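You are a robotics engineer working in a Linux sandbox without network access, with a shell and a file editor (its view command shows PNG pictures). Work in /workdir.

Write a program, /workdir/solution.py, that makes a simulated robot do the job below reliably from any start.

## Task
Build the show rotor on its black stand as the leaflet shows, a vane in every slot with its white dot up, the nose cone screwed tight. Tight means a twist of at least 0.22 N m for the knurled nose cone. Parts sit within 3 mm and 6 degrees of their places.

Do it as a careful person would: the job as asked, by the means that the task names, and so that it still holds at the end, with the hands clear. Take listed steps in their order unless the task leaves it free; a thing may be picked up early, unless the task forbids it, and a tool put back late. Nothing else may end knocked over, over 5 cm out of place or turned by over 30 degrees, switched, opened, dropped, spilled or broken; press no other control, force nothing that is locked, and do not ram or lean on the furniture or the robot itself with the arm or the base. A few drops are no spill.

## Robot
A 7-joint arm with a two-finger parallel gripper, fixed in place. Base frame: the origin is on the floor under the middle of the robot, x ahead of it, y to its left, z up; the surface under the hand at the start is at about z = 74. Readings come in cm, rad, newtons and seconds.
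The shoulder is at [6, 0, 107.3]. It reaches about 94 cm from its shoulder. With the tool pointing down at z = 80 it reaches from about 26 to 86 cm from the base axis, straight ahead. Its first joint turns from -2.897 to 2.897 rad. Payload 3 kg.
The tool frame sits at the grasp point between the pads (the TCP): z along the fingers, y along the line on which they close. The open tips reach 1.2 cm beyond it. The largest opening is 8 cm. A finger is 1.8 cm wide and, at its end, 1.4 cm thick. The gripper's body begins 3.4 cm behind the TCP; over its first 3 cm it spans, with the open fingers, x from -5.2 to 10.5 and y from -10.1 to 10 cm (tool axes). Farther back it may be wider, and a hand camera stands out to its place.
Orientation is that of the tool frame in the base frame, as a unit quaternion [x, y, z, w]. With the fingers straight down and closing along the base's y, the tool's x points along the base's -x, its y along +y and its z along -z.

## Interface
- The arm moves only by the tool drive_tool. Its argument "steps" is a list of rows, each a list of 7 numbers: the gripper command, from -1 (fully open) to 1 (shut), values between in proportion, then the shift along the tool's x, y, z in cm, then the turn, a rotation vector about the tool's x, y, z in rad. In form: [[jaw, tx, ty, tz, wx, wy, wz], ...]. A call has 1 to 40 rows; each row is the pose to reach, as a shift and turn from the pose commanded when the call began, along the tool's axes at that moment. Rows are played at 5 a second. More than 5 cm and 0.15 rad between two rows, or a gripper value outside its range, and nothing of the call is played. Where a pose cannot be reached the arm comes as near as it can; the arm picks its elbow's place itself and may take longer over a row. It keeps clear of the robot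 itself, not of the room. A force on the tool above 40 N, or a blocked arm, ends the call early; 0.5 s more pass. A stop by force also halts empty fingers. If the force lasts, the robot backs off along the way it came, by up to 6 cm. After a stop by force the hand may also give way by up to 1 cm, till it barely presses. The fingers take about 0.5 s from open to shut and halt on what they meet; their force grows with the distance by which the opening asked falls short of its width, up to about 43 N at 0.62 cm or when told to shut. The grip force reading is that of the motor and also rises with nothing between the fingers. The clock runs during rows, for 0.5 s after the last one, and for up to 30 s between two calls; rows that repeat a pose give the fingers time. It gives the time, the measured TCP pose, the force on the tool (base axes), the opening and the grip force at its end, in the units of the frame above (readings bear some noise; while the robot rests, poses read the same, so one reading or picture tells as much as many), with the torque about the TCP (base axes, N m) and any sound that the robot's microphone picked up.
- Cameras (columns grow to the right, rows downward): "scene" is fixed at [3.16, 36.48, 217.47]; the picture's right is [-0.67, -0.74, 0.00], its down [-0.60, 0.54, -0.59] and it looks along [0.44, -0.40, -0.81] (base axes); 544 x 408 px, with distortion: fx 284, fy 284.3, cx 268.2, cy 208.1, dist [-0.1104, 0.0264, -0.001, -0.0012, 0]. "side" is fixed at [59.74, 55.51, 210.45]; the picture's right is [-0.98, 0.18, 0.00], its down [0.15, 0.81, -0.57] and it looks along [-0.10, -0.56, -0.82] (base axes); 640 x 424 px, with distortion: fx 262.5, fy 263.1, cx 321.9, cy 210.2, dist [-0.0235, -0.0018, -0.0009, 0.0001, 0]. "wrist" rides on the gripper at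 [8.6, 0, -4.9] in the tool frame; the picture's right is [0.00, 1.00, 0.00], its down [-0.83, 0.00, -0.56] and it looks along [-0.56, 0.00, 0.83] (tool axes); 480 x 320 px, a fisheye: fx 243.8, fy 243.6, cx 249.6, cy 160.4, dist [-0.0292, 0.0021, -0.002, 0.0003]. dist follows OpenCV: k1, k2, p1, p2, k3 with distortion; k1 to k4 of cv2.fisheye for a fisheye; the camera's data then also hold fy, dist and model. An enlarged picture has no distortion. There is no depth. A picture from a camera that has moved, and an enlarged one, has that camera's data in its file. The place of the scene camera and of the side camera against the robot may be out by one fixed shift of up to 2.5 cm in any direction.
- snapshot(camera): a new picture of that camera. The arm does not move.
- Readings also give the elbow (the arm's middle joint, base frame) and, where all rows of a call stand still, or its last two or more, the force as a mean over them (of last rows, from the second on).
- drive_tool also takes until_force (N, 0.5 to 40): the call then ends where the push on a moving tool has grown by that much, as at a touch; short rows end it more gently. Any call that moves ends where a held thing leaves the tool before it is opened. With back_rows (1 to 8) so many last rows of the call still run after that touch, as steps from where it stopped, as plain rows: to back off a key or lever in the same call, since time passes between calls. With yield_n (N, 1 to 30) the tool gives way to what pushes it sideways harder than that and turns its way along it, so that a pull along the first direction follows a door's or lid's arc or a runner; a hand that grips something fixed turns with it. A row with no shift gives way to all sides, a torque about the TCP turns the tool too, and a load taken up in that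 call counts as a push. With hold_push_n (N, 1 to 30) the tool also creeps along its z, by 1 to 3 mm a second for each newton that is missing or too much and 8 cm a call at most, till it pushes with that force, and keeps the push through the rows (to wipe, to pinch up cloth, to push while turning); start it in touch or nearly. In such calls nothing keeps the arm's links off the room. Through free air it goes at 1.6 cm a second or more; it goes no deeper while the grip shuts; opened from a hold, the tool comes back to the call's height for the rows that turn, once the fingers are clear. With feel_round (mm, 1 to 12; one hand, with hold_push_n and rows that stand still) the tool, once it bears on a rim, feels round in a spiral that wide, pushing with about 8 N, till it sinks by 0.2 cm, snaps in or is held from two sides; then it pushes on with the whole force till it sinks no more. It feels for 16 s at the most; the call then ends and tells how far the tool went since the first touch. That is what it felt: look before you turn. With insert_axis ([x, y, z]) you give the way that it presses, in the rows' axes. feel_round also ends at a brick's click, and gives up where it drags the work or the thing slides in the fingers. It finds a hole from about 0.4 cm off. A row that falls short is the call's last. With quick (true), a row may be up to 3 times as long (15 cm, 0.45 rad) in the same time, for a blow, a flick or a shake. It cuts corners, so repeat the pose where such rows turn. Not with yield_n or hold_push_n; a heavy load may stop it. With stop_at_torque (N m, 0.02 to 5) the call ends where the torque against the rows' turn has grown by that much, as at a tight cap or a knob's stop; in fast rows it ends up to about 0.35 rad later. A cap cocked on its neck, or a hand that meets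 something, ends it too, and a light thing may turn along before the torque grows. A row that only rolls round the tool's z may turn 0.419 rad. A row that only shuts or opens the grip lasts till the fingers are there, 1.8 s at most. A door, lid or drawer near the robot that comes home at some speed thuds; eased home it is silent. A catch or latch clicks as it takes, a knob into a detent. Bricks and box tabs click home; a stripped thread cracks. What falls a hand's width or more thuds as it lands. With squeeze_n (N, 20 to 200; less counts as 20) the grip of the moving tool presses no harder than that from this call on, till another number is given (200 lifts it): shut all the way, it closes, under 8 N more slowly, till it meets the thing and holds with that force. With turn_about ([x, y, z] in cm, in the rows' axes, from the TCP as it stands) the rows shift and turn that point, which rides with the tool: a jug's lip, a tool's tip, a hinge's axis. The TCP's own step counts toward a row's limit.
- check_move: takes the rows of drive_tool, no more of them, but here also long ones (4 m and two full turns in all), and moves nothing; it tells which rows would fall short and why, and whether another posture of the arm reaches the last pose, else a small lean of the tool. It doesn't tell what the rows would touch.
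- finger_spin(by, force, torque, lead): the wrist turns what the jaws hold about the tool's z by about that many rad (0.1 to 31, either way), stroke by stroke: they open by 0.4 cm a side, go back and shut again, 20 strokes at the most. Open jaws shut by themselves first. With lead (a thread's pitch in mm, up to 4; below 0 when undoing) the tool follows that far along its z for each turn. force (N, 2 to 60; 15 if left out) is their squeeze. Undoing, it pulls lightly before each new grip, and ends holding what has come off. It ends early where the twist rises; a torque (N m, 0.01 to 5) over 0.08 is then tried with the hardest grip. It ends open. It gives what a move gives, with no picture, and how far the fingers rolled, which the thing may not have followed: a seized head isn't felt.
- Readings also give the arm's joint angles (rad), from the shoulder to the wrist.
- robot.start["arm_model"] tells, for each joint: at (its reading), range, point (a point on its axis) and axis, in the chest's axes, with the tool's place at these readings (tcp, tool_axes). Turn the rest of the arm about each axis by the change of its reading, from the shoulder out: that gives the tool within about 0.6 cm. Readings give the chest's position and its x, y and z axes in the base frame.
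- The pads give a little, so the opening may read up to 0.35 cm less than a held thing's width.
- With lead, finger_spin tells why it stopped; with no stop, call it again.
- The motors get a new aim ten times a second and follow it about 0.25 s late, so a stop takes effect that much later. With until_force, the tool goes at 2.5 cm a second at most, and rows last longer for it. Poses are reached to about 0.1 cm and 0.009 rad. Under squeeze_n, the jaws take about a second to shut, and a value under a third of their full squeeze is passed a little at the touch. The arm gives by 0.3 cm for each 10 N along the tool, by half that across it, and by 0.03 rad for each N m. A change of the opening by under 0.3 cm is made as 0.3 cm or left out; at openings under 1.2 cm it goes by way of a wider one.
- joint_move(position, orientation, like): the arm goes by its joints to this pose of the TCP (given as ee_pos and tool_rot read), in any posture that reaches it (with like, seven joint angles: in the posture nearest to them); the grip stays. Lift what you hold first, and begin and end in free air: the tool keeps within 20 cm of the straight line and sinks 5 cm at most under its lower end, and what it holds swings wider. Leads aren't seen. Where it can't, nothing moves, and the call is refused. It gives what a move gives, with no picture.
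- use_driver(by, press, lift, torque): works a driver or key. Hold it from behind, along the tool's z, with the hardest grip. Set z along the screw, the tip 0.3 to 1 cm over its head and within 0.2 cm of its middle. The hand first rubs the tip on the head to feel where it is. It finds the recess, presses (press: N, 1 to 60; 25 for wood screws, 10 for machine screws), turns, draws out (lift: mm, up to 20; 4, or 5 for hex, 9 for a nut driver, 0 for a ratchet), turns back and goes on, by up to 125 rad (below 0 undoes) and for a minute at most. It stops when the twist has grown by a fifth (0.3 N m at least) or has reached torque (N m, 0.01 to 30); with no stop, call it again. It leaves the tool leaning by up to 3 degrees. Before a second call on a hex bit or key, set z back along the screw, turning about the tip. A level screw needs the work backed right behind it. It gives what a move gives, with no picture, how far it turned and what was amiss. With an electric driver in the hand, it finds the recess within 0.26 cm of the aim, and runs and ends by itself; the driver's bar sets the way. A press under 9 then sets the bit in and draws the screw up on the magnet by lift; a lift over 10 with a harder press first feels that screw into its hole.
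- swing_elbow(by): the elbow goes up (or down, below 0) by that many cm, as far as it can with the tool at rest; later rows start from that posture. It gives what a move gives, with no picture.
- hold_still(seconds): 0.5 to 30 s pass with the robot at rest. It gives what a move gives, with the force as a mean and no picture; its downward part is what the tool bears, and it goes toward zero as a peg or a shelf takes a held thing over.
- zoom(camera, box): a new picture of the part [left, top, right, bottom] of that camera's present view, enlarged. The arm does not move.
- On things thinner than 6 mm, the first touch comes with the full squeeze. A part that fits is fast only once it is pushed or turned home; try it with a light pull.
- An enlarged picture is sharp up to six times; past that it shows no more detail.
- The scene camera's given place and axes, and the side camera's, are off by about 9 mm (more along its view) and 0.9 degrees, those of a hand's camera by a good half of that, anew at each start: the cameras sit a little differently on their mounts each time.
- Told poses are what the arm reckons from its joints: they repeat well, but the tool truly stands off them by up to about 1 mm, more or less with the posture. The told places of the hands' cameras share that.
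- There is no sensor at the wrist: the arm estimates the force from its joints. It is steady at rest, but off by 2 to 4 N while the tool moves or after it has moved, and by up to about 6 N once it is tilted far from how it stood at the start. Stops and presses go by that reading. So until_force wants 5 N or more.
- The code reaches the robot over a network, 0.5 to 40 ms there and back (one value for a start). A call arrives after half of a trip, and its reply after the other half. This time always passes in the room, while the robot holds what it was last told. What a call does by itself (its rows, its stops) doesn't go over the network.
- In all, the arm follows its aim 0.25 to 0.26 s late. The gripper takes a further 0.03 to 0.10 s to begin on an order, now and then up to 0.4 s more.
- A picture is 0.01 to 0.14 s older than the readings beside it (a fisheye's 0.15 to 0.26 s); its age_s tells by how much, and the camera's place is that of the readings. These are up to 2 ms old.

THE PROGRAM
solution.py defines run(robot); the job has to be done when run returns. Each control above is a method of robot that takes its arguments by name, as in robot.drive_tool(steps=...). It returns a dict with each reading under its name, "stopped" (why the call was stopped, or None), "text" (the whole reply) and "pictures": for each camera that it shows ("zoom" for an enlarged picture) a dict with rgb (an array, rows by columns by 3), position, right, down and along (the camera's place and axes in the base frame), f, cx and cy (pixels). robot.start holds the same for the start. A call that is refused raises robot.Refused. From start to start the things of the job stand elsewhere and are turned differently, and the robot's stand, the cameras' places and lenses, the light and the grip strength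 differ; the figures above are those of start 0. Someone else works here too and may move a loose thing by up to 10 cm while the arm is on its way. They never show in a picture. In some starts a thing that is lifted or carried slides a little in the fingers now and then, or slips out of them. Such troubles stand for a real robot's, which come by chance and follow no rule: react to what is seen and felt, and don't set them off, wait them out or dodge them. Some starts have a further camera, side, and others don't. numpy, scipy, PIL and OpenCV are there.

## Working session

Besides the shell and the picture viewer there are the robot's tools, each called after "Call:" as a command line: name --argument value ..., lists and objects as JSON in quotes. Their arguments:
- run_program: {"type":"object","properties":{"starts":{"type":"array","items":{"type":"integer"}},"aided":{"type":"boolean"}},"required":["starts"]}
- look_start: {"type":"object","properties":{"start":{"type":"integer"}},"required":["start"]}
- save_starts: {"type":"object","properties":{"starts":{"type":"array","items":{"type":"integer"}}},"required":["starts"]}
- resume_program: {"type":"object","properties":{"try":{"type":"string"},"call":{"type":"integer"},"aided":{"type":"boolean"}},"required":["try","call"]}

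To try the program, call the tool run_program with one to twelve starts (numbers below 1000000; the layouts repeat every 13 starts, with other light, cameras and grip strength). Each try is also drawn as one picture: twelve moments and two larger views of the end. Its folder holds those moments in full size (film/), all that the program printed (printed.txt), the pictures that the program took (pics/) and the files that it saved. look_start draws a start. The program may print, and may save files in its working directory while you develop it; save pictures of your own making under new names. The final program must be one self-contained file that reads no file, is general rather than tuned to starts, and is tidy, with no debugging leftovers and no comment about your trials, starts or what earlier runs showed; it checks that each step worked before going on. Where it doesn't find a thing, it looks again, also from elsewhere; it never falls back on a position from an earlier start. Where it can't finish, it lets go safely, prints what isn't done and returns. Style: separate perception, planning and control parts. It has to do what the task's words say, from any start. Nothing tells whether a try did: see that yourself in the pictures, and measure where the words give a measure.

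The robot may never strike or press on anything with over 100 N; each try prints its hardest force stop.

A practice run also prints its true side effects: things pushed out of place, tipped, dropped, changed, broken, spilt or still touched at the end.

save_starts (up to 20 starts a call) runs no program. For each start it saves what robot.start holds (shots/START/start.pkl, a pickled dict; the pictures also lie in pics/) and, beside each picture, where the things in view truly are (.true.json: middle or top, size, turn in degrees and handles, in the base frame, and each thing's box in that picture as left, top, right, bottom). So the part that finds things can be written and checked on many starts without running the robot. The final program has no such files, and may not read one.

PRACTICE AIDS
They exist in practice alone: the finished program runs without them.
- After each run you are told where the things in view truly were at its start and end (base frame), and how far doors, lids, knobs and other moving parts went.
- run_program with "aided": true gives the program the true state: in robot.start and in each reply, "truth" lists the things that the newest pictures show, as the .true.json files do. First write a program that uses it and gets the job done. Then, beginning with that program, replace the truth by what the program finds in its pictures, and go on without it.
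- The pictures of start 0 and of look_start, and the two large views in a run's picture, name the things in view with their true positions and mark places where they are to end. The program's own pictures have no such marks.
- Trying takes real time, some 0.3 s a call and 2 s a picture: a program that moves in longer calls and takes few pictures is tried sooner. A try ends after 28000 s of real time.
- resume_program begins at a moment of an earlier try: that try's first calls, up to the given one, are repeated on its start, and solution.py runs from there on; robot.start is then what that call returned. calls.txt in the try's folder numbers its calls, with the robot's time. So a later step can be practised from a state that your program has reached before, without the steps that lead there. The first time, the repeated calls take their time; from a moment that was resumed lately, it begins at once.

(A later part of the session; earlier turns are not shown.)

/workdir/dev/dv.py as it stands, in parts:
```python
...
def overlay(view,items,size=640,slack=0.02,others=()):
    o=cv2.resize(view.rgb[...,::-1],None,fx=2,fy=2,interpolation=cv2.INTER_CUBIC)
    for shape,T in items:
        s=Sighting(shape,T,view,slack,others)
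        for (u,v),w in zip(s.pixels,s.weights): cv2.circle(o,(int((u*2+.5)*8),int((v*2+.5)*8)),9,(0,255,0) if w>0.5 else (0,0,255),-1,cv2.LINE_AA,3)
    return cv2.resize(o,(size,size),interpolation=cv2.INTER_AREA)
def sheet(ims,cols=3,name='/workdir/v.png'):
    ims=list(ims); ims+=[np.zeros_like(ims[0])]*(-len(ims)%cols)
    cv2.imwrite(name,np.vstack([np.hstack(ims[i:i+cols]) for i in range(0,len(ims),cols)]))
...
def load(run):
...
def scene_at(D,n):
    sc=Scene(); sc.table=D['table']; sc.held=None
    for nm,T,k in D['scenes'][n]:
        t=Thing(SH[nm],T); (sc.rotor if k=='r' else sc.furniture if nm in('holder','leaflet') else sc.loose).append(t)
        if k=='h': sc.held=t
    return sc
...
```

Call:
run_program --starts '[1,3,5,7,9,11]' --aided true

```text
start 1: the program ran to its end; ended at 305 s after 178 calls; force stops 1, the hardest at 40 N; side effects: none; picture: runs/019_start1/film.png
truly, at the start (base frame, cm): slotted rotor disc middle [24.7, 50.1, 76.1], turned -26.0 degrees; locking plate middle [45.9, 32.2, 75.0], turned -12.0 degrees; rotor vane middle [39.2, 55.2, 75.2], turned 27.0 degrees; rotor vane middle [38.9, 41.5, 75.2], turned 67.0 degrees; rotor vane middle [56.7, 62.1, 75.2], turned 50.0 degrees; rotor vane middle [27.4, 62.9, 75.2], turned -124.0 degrees; rotor vane middle [31.0, 79.1, 75.2], turned -60.0 degrees; rotor vane middle [66.3, 43.9, 75.4], turned -47.0 degrees; rotor vane middle [63.3, 15.1, 75.2], turned 166.0 degrees; rotor vane middle [84.0, 21.8, 75.2], turned -105.0 degrees; rotor vane middle [53.1, 54.7, 75.2], turned 99.0 degrees; rotor vane middle [56.9, 26.5, 75.2], turned 48.0 degrees; knurled nose cone middle [52.1, 19.5, 76.1], turned -31.0 degrees; vane holder middle [69.3, 33.9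, 74.7], turned -76.0 degrees
truly, at the end (base frame, cm): slotted rotor disc middle [39.1, 40.3, 76.1], turned -29.0 degrees; locking plate middle [48.1, 33.5, 75.0], turned -27.0 degrees; rotor vane middle [39.2, 55.2, 75.2], turned 27.0 degrees; rotor vane middle [26.2, 44.6, 74.9], turned -80.0 degrees; rotor vane middle [56.7, 62.1, 75.2], turned 50.0 degrees; rotor vane middle [27.4, 62.9, 75.2], turned -124.0 degrees; rotor vane middle [31.0, 79.1, 75.2], turned -60.0 degrees; rotor vane middle [66.3, 43.9, 75.4], turned -47.0 degrees; rotor vane middle [63.3, 15.1, 75.2], turned 166.0 degrees; rotor vane middle [84.0, 21.8, 75.2], turned -105.0 degrees; rotor vane middle [53.1, 54.7, 75.2], turned 99.0 degrees; rotor vane middle [40.0, 7.2, 74.9], turned 91.0 degrees; knurled nose cone middle [44.9, 22.3, 75.9], turned 42.0 degrees
cone 0 aim [31. 40.] ([33.0, 37.1, 76.1], 0, -30.0) found [32.5 36.9 76.1]
cone 1 aim [47. 29.] ([45.1, 30.4, 78.2], 0, -30.0) found [46.5 29.7 76.1]
cone 2 aim [47. 29.] ([45.1, 30.4, 78.2], 0, -30.0) found [46.3 29.9 76.1]
plate 0 aim [47. 29.] ([45.9, 32.2, 75.0], 0, -12.0) found [45.8 32.2 75.1]
plate 1 aim [47. 29.] ([46.7, 32.7, 75.0], 0, -9.0) found [46.7 32.7 74.9]
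plate 2 aim [27. 50.] ([31.3, 47.7, 76.3], 18, -2.0) found [31.2 48.  75.1]
disc 0 aim [56. 33.] ([59.4, 31.3, 76.1], 0, -16.0) found [59.3 31.3 76.3]
disc 1 aim [41. 40.] ([39.1, 40.3, 76.1], 0, -29.0) found [48.  33.6 76.1]
disc 2 aim [41. 40.] ([39.1, 40.3, 76.1], 0, -29.0) found [47.  62.4 76.2]

start 3: the program ran to its end; ended at 267 s after 168 calls; force stops 0; side effects: br disc is still touched; picture: runs/019_start3/film.png
truly, at the start (base frame, cm): slotted rotor disc middle [41.6, 30.1, 76.1], turned 66.0 degrees; locking plate middle [48.0, -3.4, 75.0], turned 35.0 degrees; rotor vane middle [78.4, 49.5, 75.2], turned -74.0 degrees; rotor vane middle [66.5, 30.6, 75.6], turned 132.0 degrees; rotor vane middle [66.9, 36.0, 75.6], turned 180.0 degrees; rotor vane middle [57.6, 27.4, 75.2], turned 155.0 degrees; rotor vane middle [57.9, 44.5, 75.2], turned -52.0 degrees; rotor vane middle [67.7, 5.1, 75.2], turned 157.0 degrees; rotor vane middle [58.1, -10.8, 75.2], turned 87.0 degrees; rotor vane middle [68.1, 16.9, 75.2], turned -55.0 degrees; rotor vane middle [81.0, -10.3, 75.2], turned -9.0 degrees; rotor vane middle [49.2, -15.1, 75.2], turned -1.0 degrees; knurled nose cone middle [69.5, -22.5, 76.1], turned 17.0 degrees
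truly, at the end (base frame, cm): slotted rotor disc middle [37.1, 42.2, 128.2], turned 57.0 degrees; locking plate middle [38.9, 23.7, 75.0], turned 37.0 degrees; rotor vane middle [78.4, 49.5, 75.2], turned -74.0 degrees; rotor vane middle [66.5, 30.6, 75.6], turned 132.0 degrees; rotor vane middle [66.9, 36.0, 75.6], turned 180.0 degrees; rotor vane middle [62.3, 26.2, 75.2], turned 62.0 degrees; rotor vane middle [57.9, 44.5, 75.2], turned -52.0 degrees; rotor vane middle [58.1, -10.8, 75.2], turned 87.0 degrees; rotor vane middle [81.0, -10.3, 75.2], turned -9.0 degrees; rotor vane middle [49.2, -15.1, 75.2], turned -1.0 degrees; knurled nose cone middle [61.5, 29.3, 75.9], turned 151.0 degrees
cone 0 aim [67. 19.] ([61.9, 6.6, 75.9], 99, -2.0) found [62.1  6.  75.9]
plate 0 aim [50. 30.] ([50.5, 28.8, 75.0], 0, 38.0) found [50.5 28.9 74.8]
plate 1 aim [44. 29.] ([49.6, 28.8, 75.0], 0, 37.0) found [49.5 28.8 74.8]
plate 2 aim [37. 23.] ([38.9, 23.7, 75.0], 0, 37.0) found [38.8 23.6 75. ]
disc 0 aim [37. 23.] ([34.7, 34.6, 76.1], 0, 63.0) found [34.7 34.5 76.1]
disc 1 aim [70.  2.] ([61.8, 5.5, 76.4], 3, 78.0) found [61.5  5.5 76.1]
disc 2 aim [70.  2.] ([39.3, 41.6, 118.5], 6, 97.0) found [79.3 17.6 76. ]

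start 5: the program ran to its end; ended at 263 s after 171 calls; force stops 0; side effects: none; picture: runs/019_start5/film.png
truly, at the start (base frame, cm): slotted rotor disc middle [35.7, 22.9, 76.1], turned -97.0 degrees; locking plate middle [48.1, -1.0, 75.0], turned 118.0 degrees; rotor vane middle [72.1, 24.9, 75.2], turned 12.0 degrees; rotor vane middle [58.1, 50.4, 75.2], turned 0.0 degrees; rotor vane middle [73.8, 10.7, 75.2], turned 99.0 degrees; rotor vane middle [44.9, 11.4, 75.2], turned -180.0 degrees; rotor vane middle [59.1, 60.8, 75.2], turned 35.0 degrees; rotor vane middle [63.3, -20.8, 75.2], turned -166.0 degrees; rotor vane middle [57.6, -12.4, 75.2], turned 0.0 degrees; rotor vane middle [74.7, -2.6, 75.2], turned -100.0 degrees; rotor vane middle [66.2, 13.7, 75.2], turned -124.0 degrees; rotor vane middle [72.0, -19.6, 75.2], turned -34.0 degrees; knurled nose cone middle [46.1, -11.6, 76.1], turned -172.0 degrees; vane holder middle [67.4, -4.0, 74.7], turned -90.0 degrees
truly, at the end (base frame, cm): slotted rotor disc middle [44.7, 18.8, 76.4], turned -102.0 degrees; locking plate middle [44.9, 26.6, 75.0], turned 115.0 degrees; rotor vane middle [72.1, 24.9, 75.2], turned 12.0 degrees; rotor vane middle [58.1, 50.4, 75.2], turned 0.0 degrees; rotor vane middle [76.4, 9.6, 75.2], turned -4.0 degrees; rotor vane middle [44.9, 11.4, 75.2], turned -180.0 degrees; rotor vane middle [59.1, 60.8, 75.2], turned 35.0 degrees; rotor vane middle [63.3, -20.8, 75.2], turned -166.0 degrees; rotor vane middle [57.6, -12.4, 75.2], turned 0.0 degrees; rotor vane middle [74.7, -2.6, 75.2], turned -100.0 degrees; rotor vane middle [74.6, 12.0, 74.9], turned -167.0 degrees; rotor vane middle [72.0, -19.6, 75.2], turned -34.0 degrees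; knurled nose cone middle [71.5, 15.4, 75.9], turned 71.0 degrees
cone 0 aim [67. 19.] ([71.5, 15.4, 75.9], 99, 71.0) found [70.6 15.  76.1]
plate 0 aim [50. 30.] ([50.1, 28.2, 75.0], 0, 119.0) found [50.1 28.3 74.9]
plate 1 aim [44. 29.] ([48.5, 28.7, 75.0], 0, 120.0) found [48.4 28.8 74.9]
plate 2 aim [37. 23.] ([41.7, 25.4, 76.4], 19, 119.0) found [41.6 25.7 75. ]
disc 0 aim [42. 23.] ([37.3, 23.1, 76.4], 3, -97.0) found [37.3 23.1 76.3]
disc 1 aim [46. 37.] ([44.4, 34.4, 76.4], 3, -97.0) found [44.4 34.4 76.2]
disc 2 aim [45. 17.] ([44.7, 18.8, 76.4], 3, -102.0) found [44.6 18.9 76.1]

start 7: the program ran to its end; ended at 160 s after 100 calls; force stops 0; side effects: none; picture: runs/019_start7/film.png
truly, at the start (base frame, cm): slotted rotor disc middle [55.6, -6.3, 76.1], turned -94.0 degrees; locking plate middle [63.6, -59.1, 75.0], turned 3.0 degrees; rotor vane middle [78.3, 16.4, 75.2], turned -161.0 degrees; rotor vane middle [84.5, 8.8, 75.2], turned 93.0 degrees; rotor vane middle [73.4, -21.5, 75.2], turned -33.0 degrees; rotor vane middle [53.2, -17.2, 75.2], turned -57.0 degrees; rotor vane middle [71.9, -6.2, 75.6], turned 180.0 degrees; rotor vane middle [55.1, -29.2, 75.2], turned 15.0 degrees; rotor vane middle [65.8, -35.2, 75.2], turned -85.0 degrees; rotor vane middle [48.4, -38.3, 75.2], turned 134.0 degrees; rotor vane middle [57.3, -36.4, 75.2], turned 71.0 degrees; rotor vane middle [79.1, -34.5, 75.2], turned -81.0 degrees; knurled nose cone middle [48.4, -52.3, 76.1], turned 145.0 degrees
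truly, at the end (base frame, cm): slotted rotor disc middle [66.2, -9.2, 76.5], turned -95.0 degrees; locking plate middle [50.2, -13.6, 76.4], turned -9.0 degrees; rotor vane middle [78.3, 16.4, 75.2], turned -161.0 degrees; rotor vane middle [84.5, 8.8, 75.2], turned 93.0 degrees; rotor vane middle [73.4, -21.5, 75.2], turned -33.0 degrees; rotor vane middle [54.1, -18.7, 75.2], turned -73.0 degrees; rotor vane middle [71.7, -5.3, 75.4], turned 178.0 degrees; rotor vane middle [55.1, -29.2, 75.2], turned 15.0 degrees; rotor vane middle [65.8, -35.2, 75.2], turned -85.0 degrees; rotor vane middle [48.4, -38.3, 75.2], turned 134.0 degrees; rotor vane middle [57.3, -36.4, 75.2], turned 71.0 degrees; rotor vane middle [79.1, -34.5, 75.2], turned -81.0 degrees; knurled nose cone middle [41.6, -29.5, 75.9], turned 135.0 degrees; vane holder middle [72.4, 1.0, 74.7], turned -90.0 degrees; show rotor leaflet middle [93.2, -18.8, 87.3], turned -93.0 degrees; vane holder middle [72.4, -39.0, 74.7], turned -90.0 degrees
cone 0 aim [ 43. -24.] ([41.6, -29.5, 75.9], 99, 135.0) found [ 41.6 -29.2  76.1]
plate 0 aim [49. -6.] ([50.2, -13.6, 76.4], 19, -9.0) found [ 50.5 -13.7  75.1]
disc 0 aim [70. -9.] ([66.2, -9.2, 76.5], 5, -95.0) found [ 77.6 -35.   76.2]

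start 9: the program ran to its end; ended at 275 s after 144 calls; force stops 0; side effects: none; picture: runs/019_start9/film.png
truly, at the start (base frame, cm): slotted rotor disc middle [52.0, 22.0, 76.1], turned 12.0 degrees; locking plate middle [62.3, -40.2, 75.0], turned 69.0 degrees; rotor vane middle [82.7, 21.5, 75.2], turned -77.0 degrees; rotor vane middle [63.3, 30.2, 75.2], turned -32.0 degrees; rotor vane middle [68.7, 7.4, 75.2], turned -11.0 degrees; rotor vane middle [61.6, 21.8, 75.2], turned -112.0 degrees; rotor vane middle [57.6, 7.2, 75.2], turned 42.0 degrees; rotor vane middle [60.9, -15.2, 75.2], turned -135.0 degrees; rotor vane middle [57.7, -26.4, 75.2], turned 72.0 degrees; rotor vane middle [44.2, -26.0, 75.2], turned -107.0 degrees; rotor vane middle [69.2, -13.9, 75.4], turned 135.0 degrees; rotor vane middle [73.0, -34.5, 75.2], turned -166.0 degrees; knurled nose cone middle [71.4, -1.6, 76.1], turned -68.0 degrees
truly, at the end (base frame, cm): slotted rotor disc middle [71.2, -1.9, 76.7], turned -1.0 degrees; locking plate middle [55.2, 9.1, 76.4], turned 70.0 degrees; rotor vane middle [82.7, 21.5, 75.2], turned -77.0 degrees; rotor vane middle [63.3, 30.2, 75.2], turned -32.0 degrees; rotor vane middle [68.7, 7.4, 75.2], turned -11.0 degrees; rotor vane middle [61.6, 21.8, 75.2], turned -112.0 degrees; rotor vane middle [57.8, 6.0, 75.2], turned 39.0 degrees; rotor vane middle [60.9, -15.2, 75.2], turned -135.0 degrees; rotor vane middle [57.7, -26.4, 75.2], turned 72.0 degrees; rotor vane middle [44.2, -26.0, 75.2], turned -107.0 degrees; rotor vane middle [69.2, -13.9, 75.4], turned 135.0 degrees; rotor vane middle [73.0, -34.5, 75.2], turned -166.0 degrees; knurled nose cone middle [74.7, 4.2, 75.8], turned -42.0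 degrees; vane holder middle [74.1, -17.9, 74.7], turned -100.0 degrees; vane holder middle [72.4, 21.0, 74.7], turned -90.0 degrees; show rotor leaflet middle [93.9, -8.3, 87.3], turned -94.0 degrees
cone 0 aim [72.  4.] ([74.1, 4.1, 75.9], 99, -41.0) found [ 84.7 -27.   76.2]
plate 0 aim [55. 15.] ([55.2, 9.1, 76.4], 19, 70.0) found [55.3  8.7 75.2]
disc 0 aim [71. -5.] ([71.2, -1.9, 76.7], 8, -1.0) found [71.5 -1.9 76.4]

start 11: the program crashed; ended at 62 s after 39 calls; force stops 0; side effects: none; picture: runs/019_start11/film.png
truly, at the start (base frame, cm): slotted rotor disc middle [52.7, 44.3, 76.1], turned 176.0 degrees; locking plate middle [43.3, 8.3, 75.0], turned 13.0 degrees; rotor vane middle [69.7, 21.3, 75.2], turned 108.0 degrees; rotor vane middle [76.8, 50.5, 75.2], turned 63.0 degrees; rotor vane middle [65.0, 50.1, 75.2], turned 33.0 degrees; rotor vane middle [51.9, 23.3, 75.2], turned -19.0 degrees; rotor vane middle [50.9, 30.2, 75.2], turned 138.0 degrees; rotor vane middle [57.5, -6.8, 75.2], turned 4.0 degrees; rotor vane middle [49.8, -19.6, 75.2], turned -112.0 degrees; rotor vane middle [70.7, -21.3, 75.2], turned 161.0 degrees; rotor vane middle [44.7, -2.0, 75.2], turned 8.0 degrees; rotor vane middle [79.3, -5.8, 75.2], turned 63.0 degrees; knurled nose cone middle [46.4, -9.6, 76.1], turned -166.0 degrees
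truly, at the end (base frame, cm): slotted rotor disc middle [52.7, 44.3, 76.1], turned 176.0 degrees; locking plate middle [43.2, 8.3, 75.0], turned 14.0 degrees; rotor vane middle [69.7, 21.3, 75.2], turned 108.0 degrees; rotor vane middle [76.8, 50.5, 75.2], turned 63.0 degrees; rotor vane middle [65.0, 50.1, 75.2], turned 33.0 degrees; rotor vane middle [51.9, 23.3, 75.2], turned -19.0 degrees; rotor vane middle [50.9, 30.2, 75.2], turned 138.0 degrees; rotor vane middle [57.5, -6.8, 75.2], turned 4.0 degrees; rotor vane middle [49.8, -19.6, 75.2], turned -112.0 degrees; rotor vane middle [70.7, -21.3, 75.2], turned 161.0 degrees; rotor vane middle [44.3, 0.2, 75.2], turned 123.0 degrees; rotor vane middle [79.3, -5.8, 75.2], turned 63.0 degrees; knurled nose cone middle [50.2, 7.5, 76.1], turned -145.0 degrees
Traceback (most recent call last):
  File "solution.py", line 1963, in run
    print(name,k,'aim',target[:2].round(),t and (t['centre'],t['tilt'],t['yaw']),'found',found and found.middle.round(1)); n1=len(LOG)
                       ^^^^^^
UnboundLocalError: cannot access local variable 'target' where it is not associated with a value
```

```bash
cd /workdir && cat > dev/t36.py <<'EOF'
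from dv import *
ims=[]
for s in (3,5,7,9,1):
    D,L=load(f'019_start{s}')
    for name,t,n0,n1,n2 in D['truth']:
        print(s,name,t['centre'],t['tilt'],t['yaw'],t['size'],n0,n1,n2)
        for n in range(n1,min(n2,n1+(3 if name=='cone' else 1))): ims.append(overlay(L[n],[],300))
sheet(ims,5)
EOF
cd dev; python3 t36.py
```

```text
3 cone [61.9, 6.6, 75.9] 99 -2.0 [4.0, 4.0, 4.2] 14 18 21
3 disc [39.3, 41.6, 118.5] 6 97.0 [8.9, 8.9, 4.3] 53 57 60
5 cone [71.5, 15.4, 75.9] 99 71.0 [4.0, 4.0, 4.2] 14 18 21
5 plate [41.7, 25.4, 76.4] 19 119.0 [8.6, 8.6, 2.1] 35 39 42
7 cone [41.6, -29.5, 75.9] 99 135.0 [4.0, 4.0, 4.2] 14 18 21
7 plate [50.2, -13.6, 76.4] 19 -9.0 [8.6, 8.6, 2.1] 23 27 30
7 disc [66.2, -9.2, 76.5] 5 -95.0 [8.9, 8.9, 4.3] 33 37 40
9 cone [74.1, 4.1, 75.9] 99 -41.0 [4.0, 4.0, 4.2] 14 18 21
9 plate [55.2, 9.1, 76.4] 19 70.0 [8.6, 8.6, 2.1] 23 39 42
9 disc [71.2, -1.9, 76.7] 8 -1.0 [8.9, 8.9, 4.3] 44 60 63
1 plate [31.3, 47.7, 76.3] 18 -2.0 [8.6, 8.6, 2.1] 42 46 49
```

View /workdir/v.png

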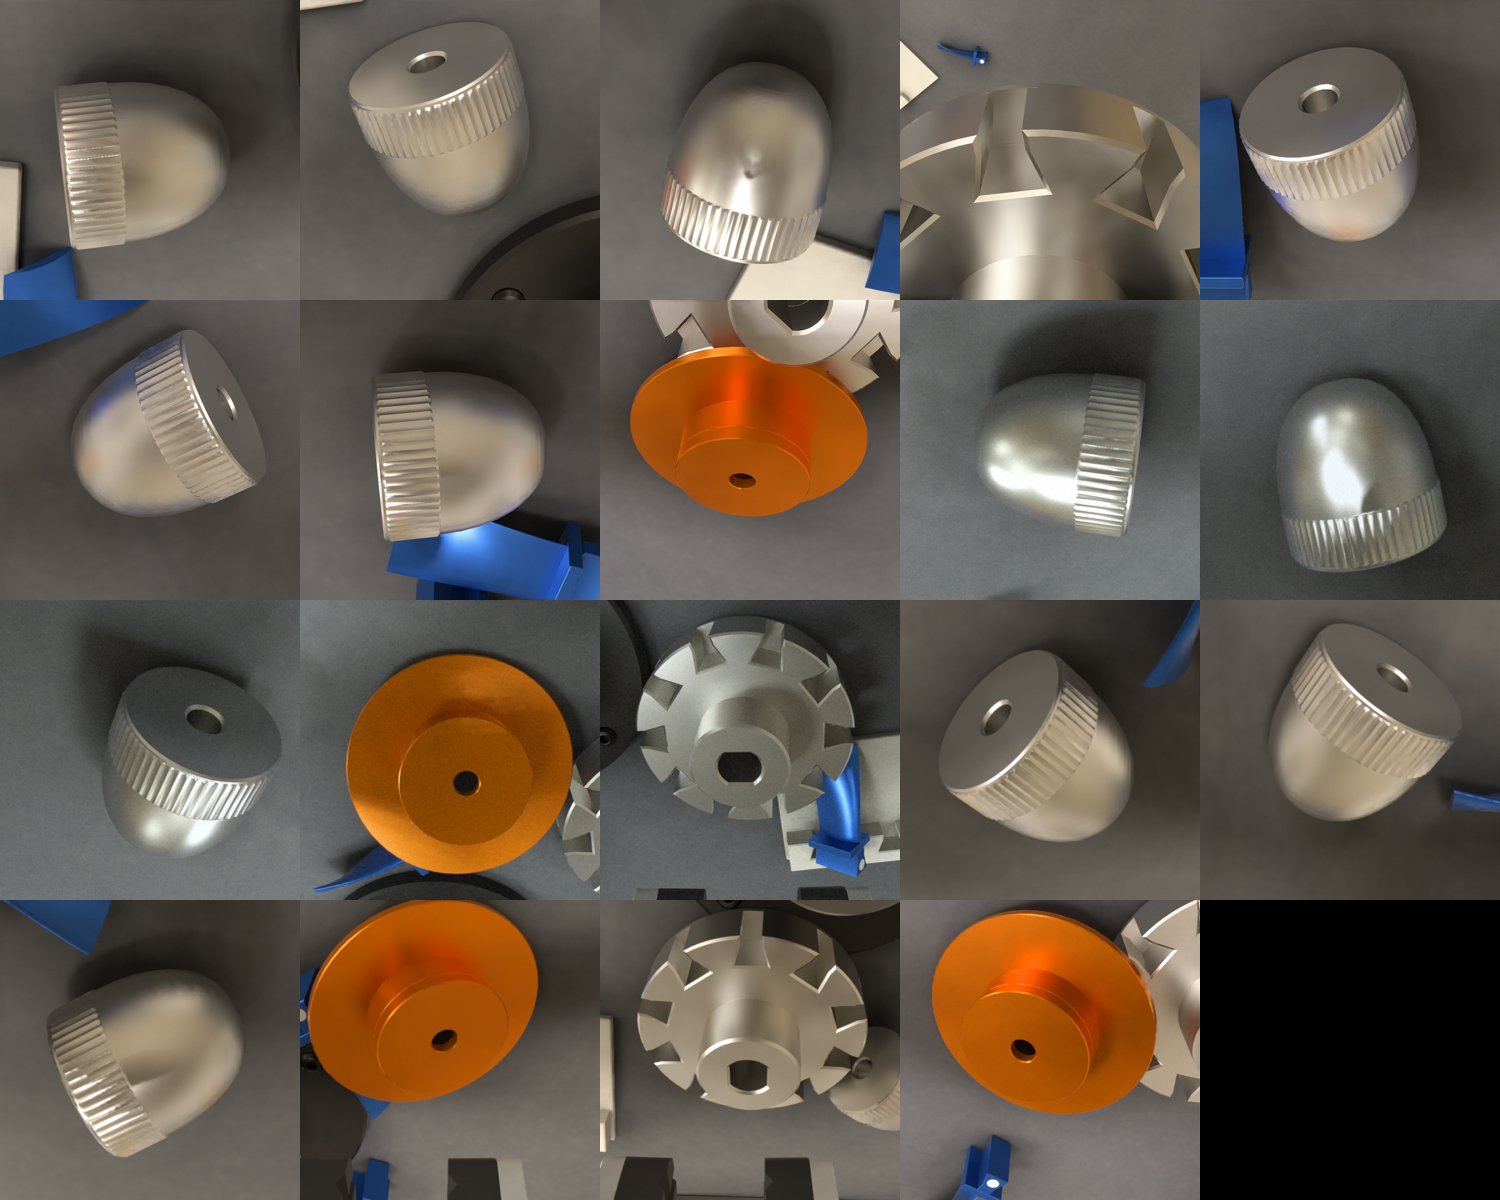

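```bash
cd /workdir && grep -h -E 'survey|!!|FLUNG|line stop|swing' runs/019_start1/dev.txt | cut -c1-220; cat > dev/t37.py <<'EOF'
from dv import *
ims=[]
for s,n in [a.split(':') for a in sys.argv[1:]]:
    D,L=load(f'019_start{s}'); n=int(n); sc=scene_at(D,min(n+1,len(L)-1))
    for k in range(n-3,n+1,1): ims.append(overlay(L[k],[(t.shape,t.pose) for t in sc.loose if t.shape is not VANE],380,0.1))
sheet(ims,4)
EOF
cd dev; python3 t37.py 7:36 9:17 1:59
```

```text
[26] survey #11 v(84,22) v(66,44) v(53,55) v(31,79) v(39,55) v(57,62) v(57,26) v(27,63) v(39,41) v(63,15) p(46,32) d(25,50) c(52,19) l(78,65) h(43,66) h(69,34)
[52] FLUNG at [31.3 40.3] r 19.8 h 14.5
[60] survey #17 v(66,44) v(84,22) v(53,55) v(31,79) v(39,55) v(57,62) v(57,27) v(27,63) v(39,41) v(63,15) p(46,32) d(25,50) c(33,37) l(78,66) h(43,66) h(69,34)
[82] FLUNG at [46.8 29.4] r 16.0 h 14.2
[90] survey #23 v(66,44) v(84,22) v(31,79) v(53,55) v(39,55) v(57,62) v(57,26) v(27,63) v(39,41) v(63,15) p(46,32) d(25,50) c(46,30) l(78,65) h(43,66) h(69,34)
[90] !! #23 there is no way to take the nose cone <run pick approach> 
[105] survey #27 v(66,44) v(84,22) v(53,55) v(31,79) v(57,62) v(39,55) v(57,26) v(27,63) v(39,41) v(63,15) p(46,32) d(25,50) c(46,30) l(78,66) h(43,66) h(69,34)
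[125]   line stopped in row 6: the force on the tool changed by off [ 0.03 -0.04  0.84 -0.    0.   -0.  ] F [-0.7 -0.9  1.2] T [0.08, 0.1, 0.13] q [ 0.67  0.5   0.    2.31 -0.    0.33 -0.88]
[126] !! #29 the fingers met something <<module> run pick> 
[135] survey #33 v(66,44) v(84,22) v(53,55) v(31,79) v(39,55) v(57,62) v(57,26) v(27,63) v(39,42) v(63,15) p(46,32) d(25,50) c(46,30) l(78,65) h(43,66) h(69,34)
[154]   line stopped in row 4: the force on the tool passed its off [ 0.01 -0.    1.79 -0.    0.   -0.  ] F [ 0.5  0.2 -0.6] T [0.08, 0.15, 0.14] q [ 0.66  0.39  0.02  2.34 -0.02  0.41 -1.4 ]
[154] !! #35 the arm did not arrive (stopped in row 4: the force on the tool passed its limit at 40 N (the readings are from after the stop)) <pick reach expect> 
[162] survey #39 v(84,22) v(66,44) v(31,79) v(53,55) v(39,55) v(57,62) v(57,26) v(27,63) v(39,41) v(63,15) p(47,33) d(25,50) c(45,22) l(78,65) h(43,66) h(69,34)
[183] FLUNG at [27.5 50.2] r 23.7 h 11.2
[192] survey #45 v(66,44) v(84,22) v(53,55) v(31,79) v(39,55) v(57,62) v(57,27) v(27,63) v(39,41) v(63,15) p(31,48) d(25,50) c(45,22) l(78,65) h(43,66) h(69,34)
[227] FLUNG at [56.5 33.3] r 13.1 h 13.6
[234] survey #55 v(84,22) v(40,7) v(66,44) v(31,79) v(53,54) v(39,55) v(57,62) v(27,63) v(39,41) v(63,15) p(66,30) d(59,31) c(45,22) l(78,65) h(43,66) h(69,34)
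[260] FLUNG at [41.  39.6] r 11.0 h 11.7
[268] survey #62 v(26,45) v(40,7) v(84,22) v(66,44) v(31,79) v(53,55) v(39,55) v(57,62) v(27,63) v(63,15) p(39,41) d(48,34) c(45,22) l(78,65) h(43,66) h(69,34)
[282] !! #63 the disc is not where it was <pick approach inspect> 
[297] survey #67 v(26,45) v(66,44) v(84,22) v(40,7) v(31,79) v(53,55) v(39,55) v(57,62) v(27,63) v(63,15) p(40,40) d(47,62) c(45,22) l(78,65) h(43,66) h(69,34)
```

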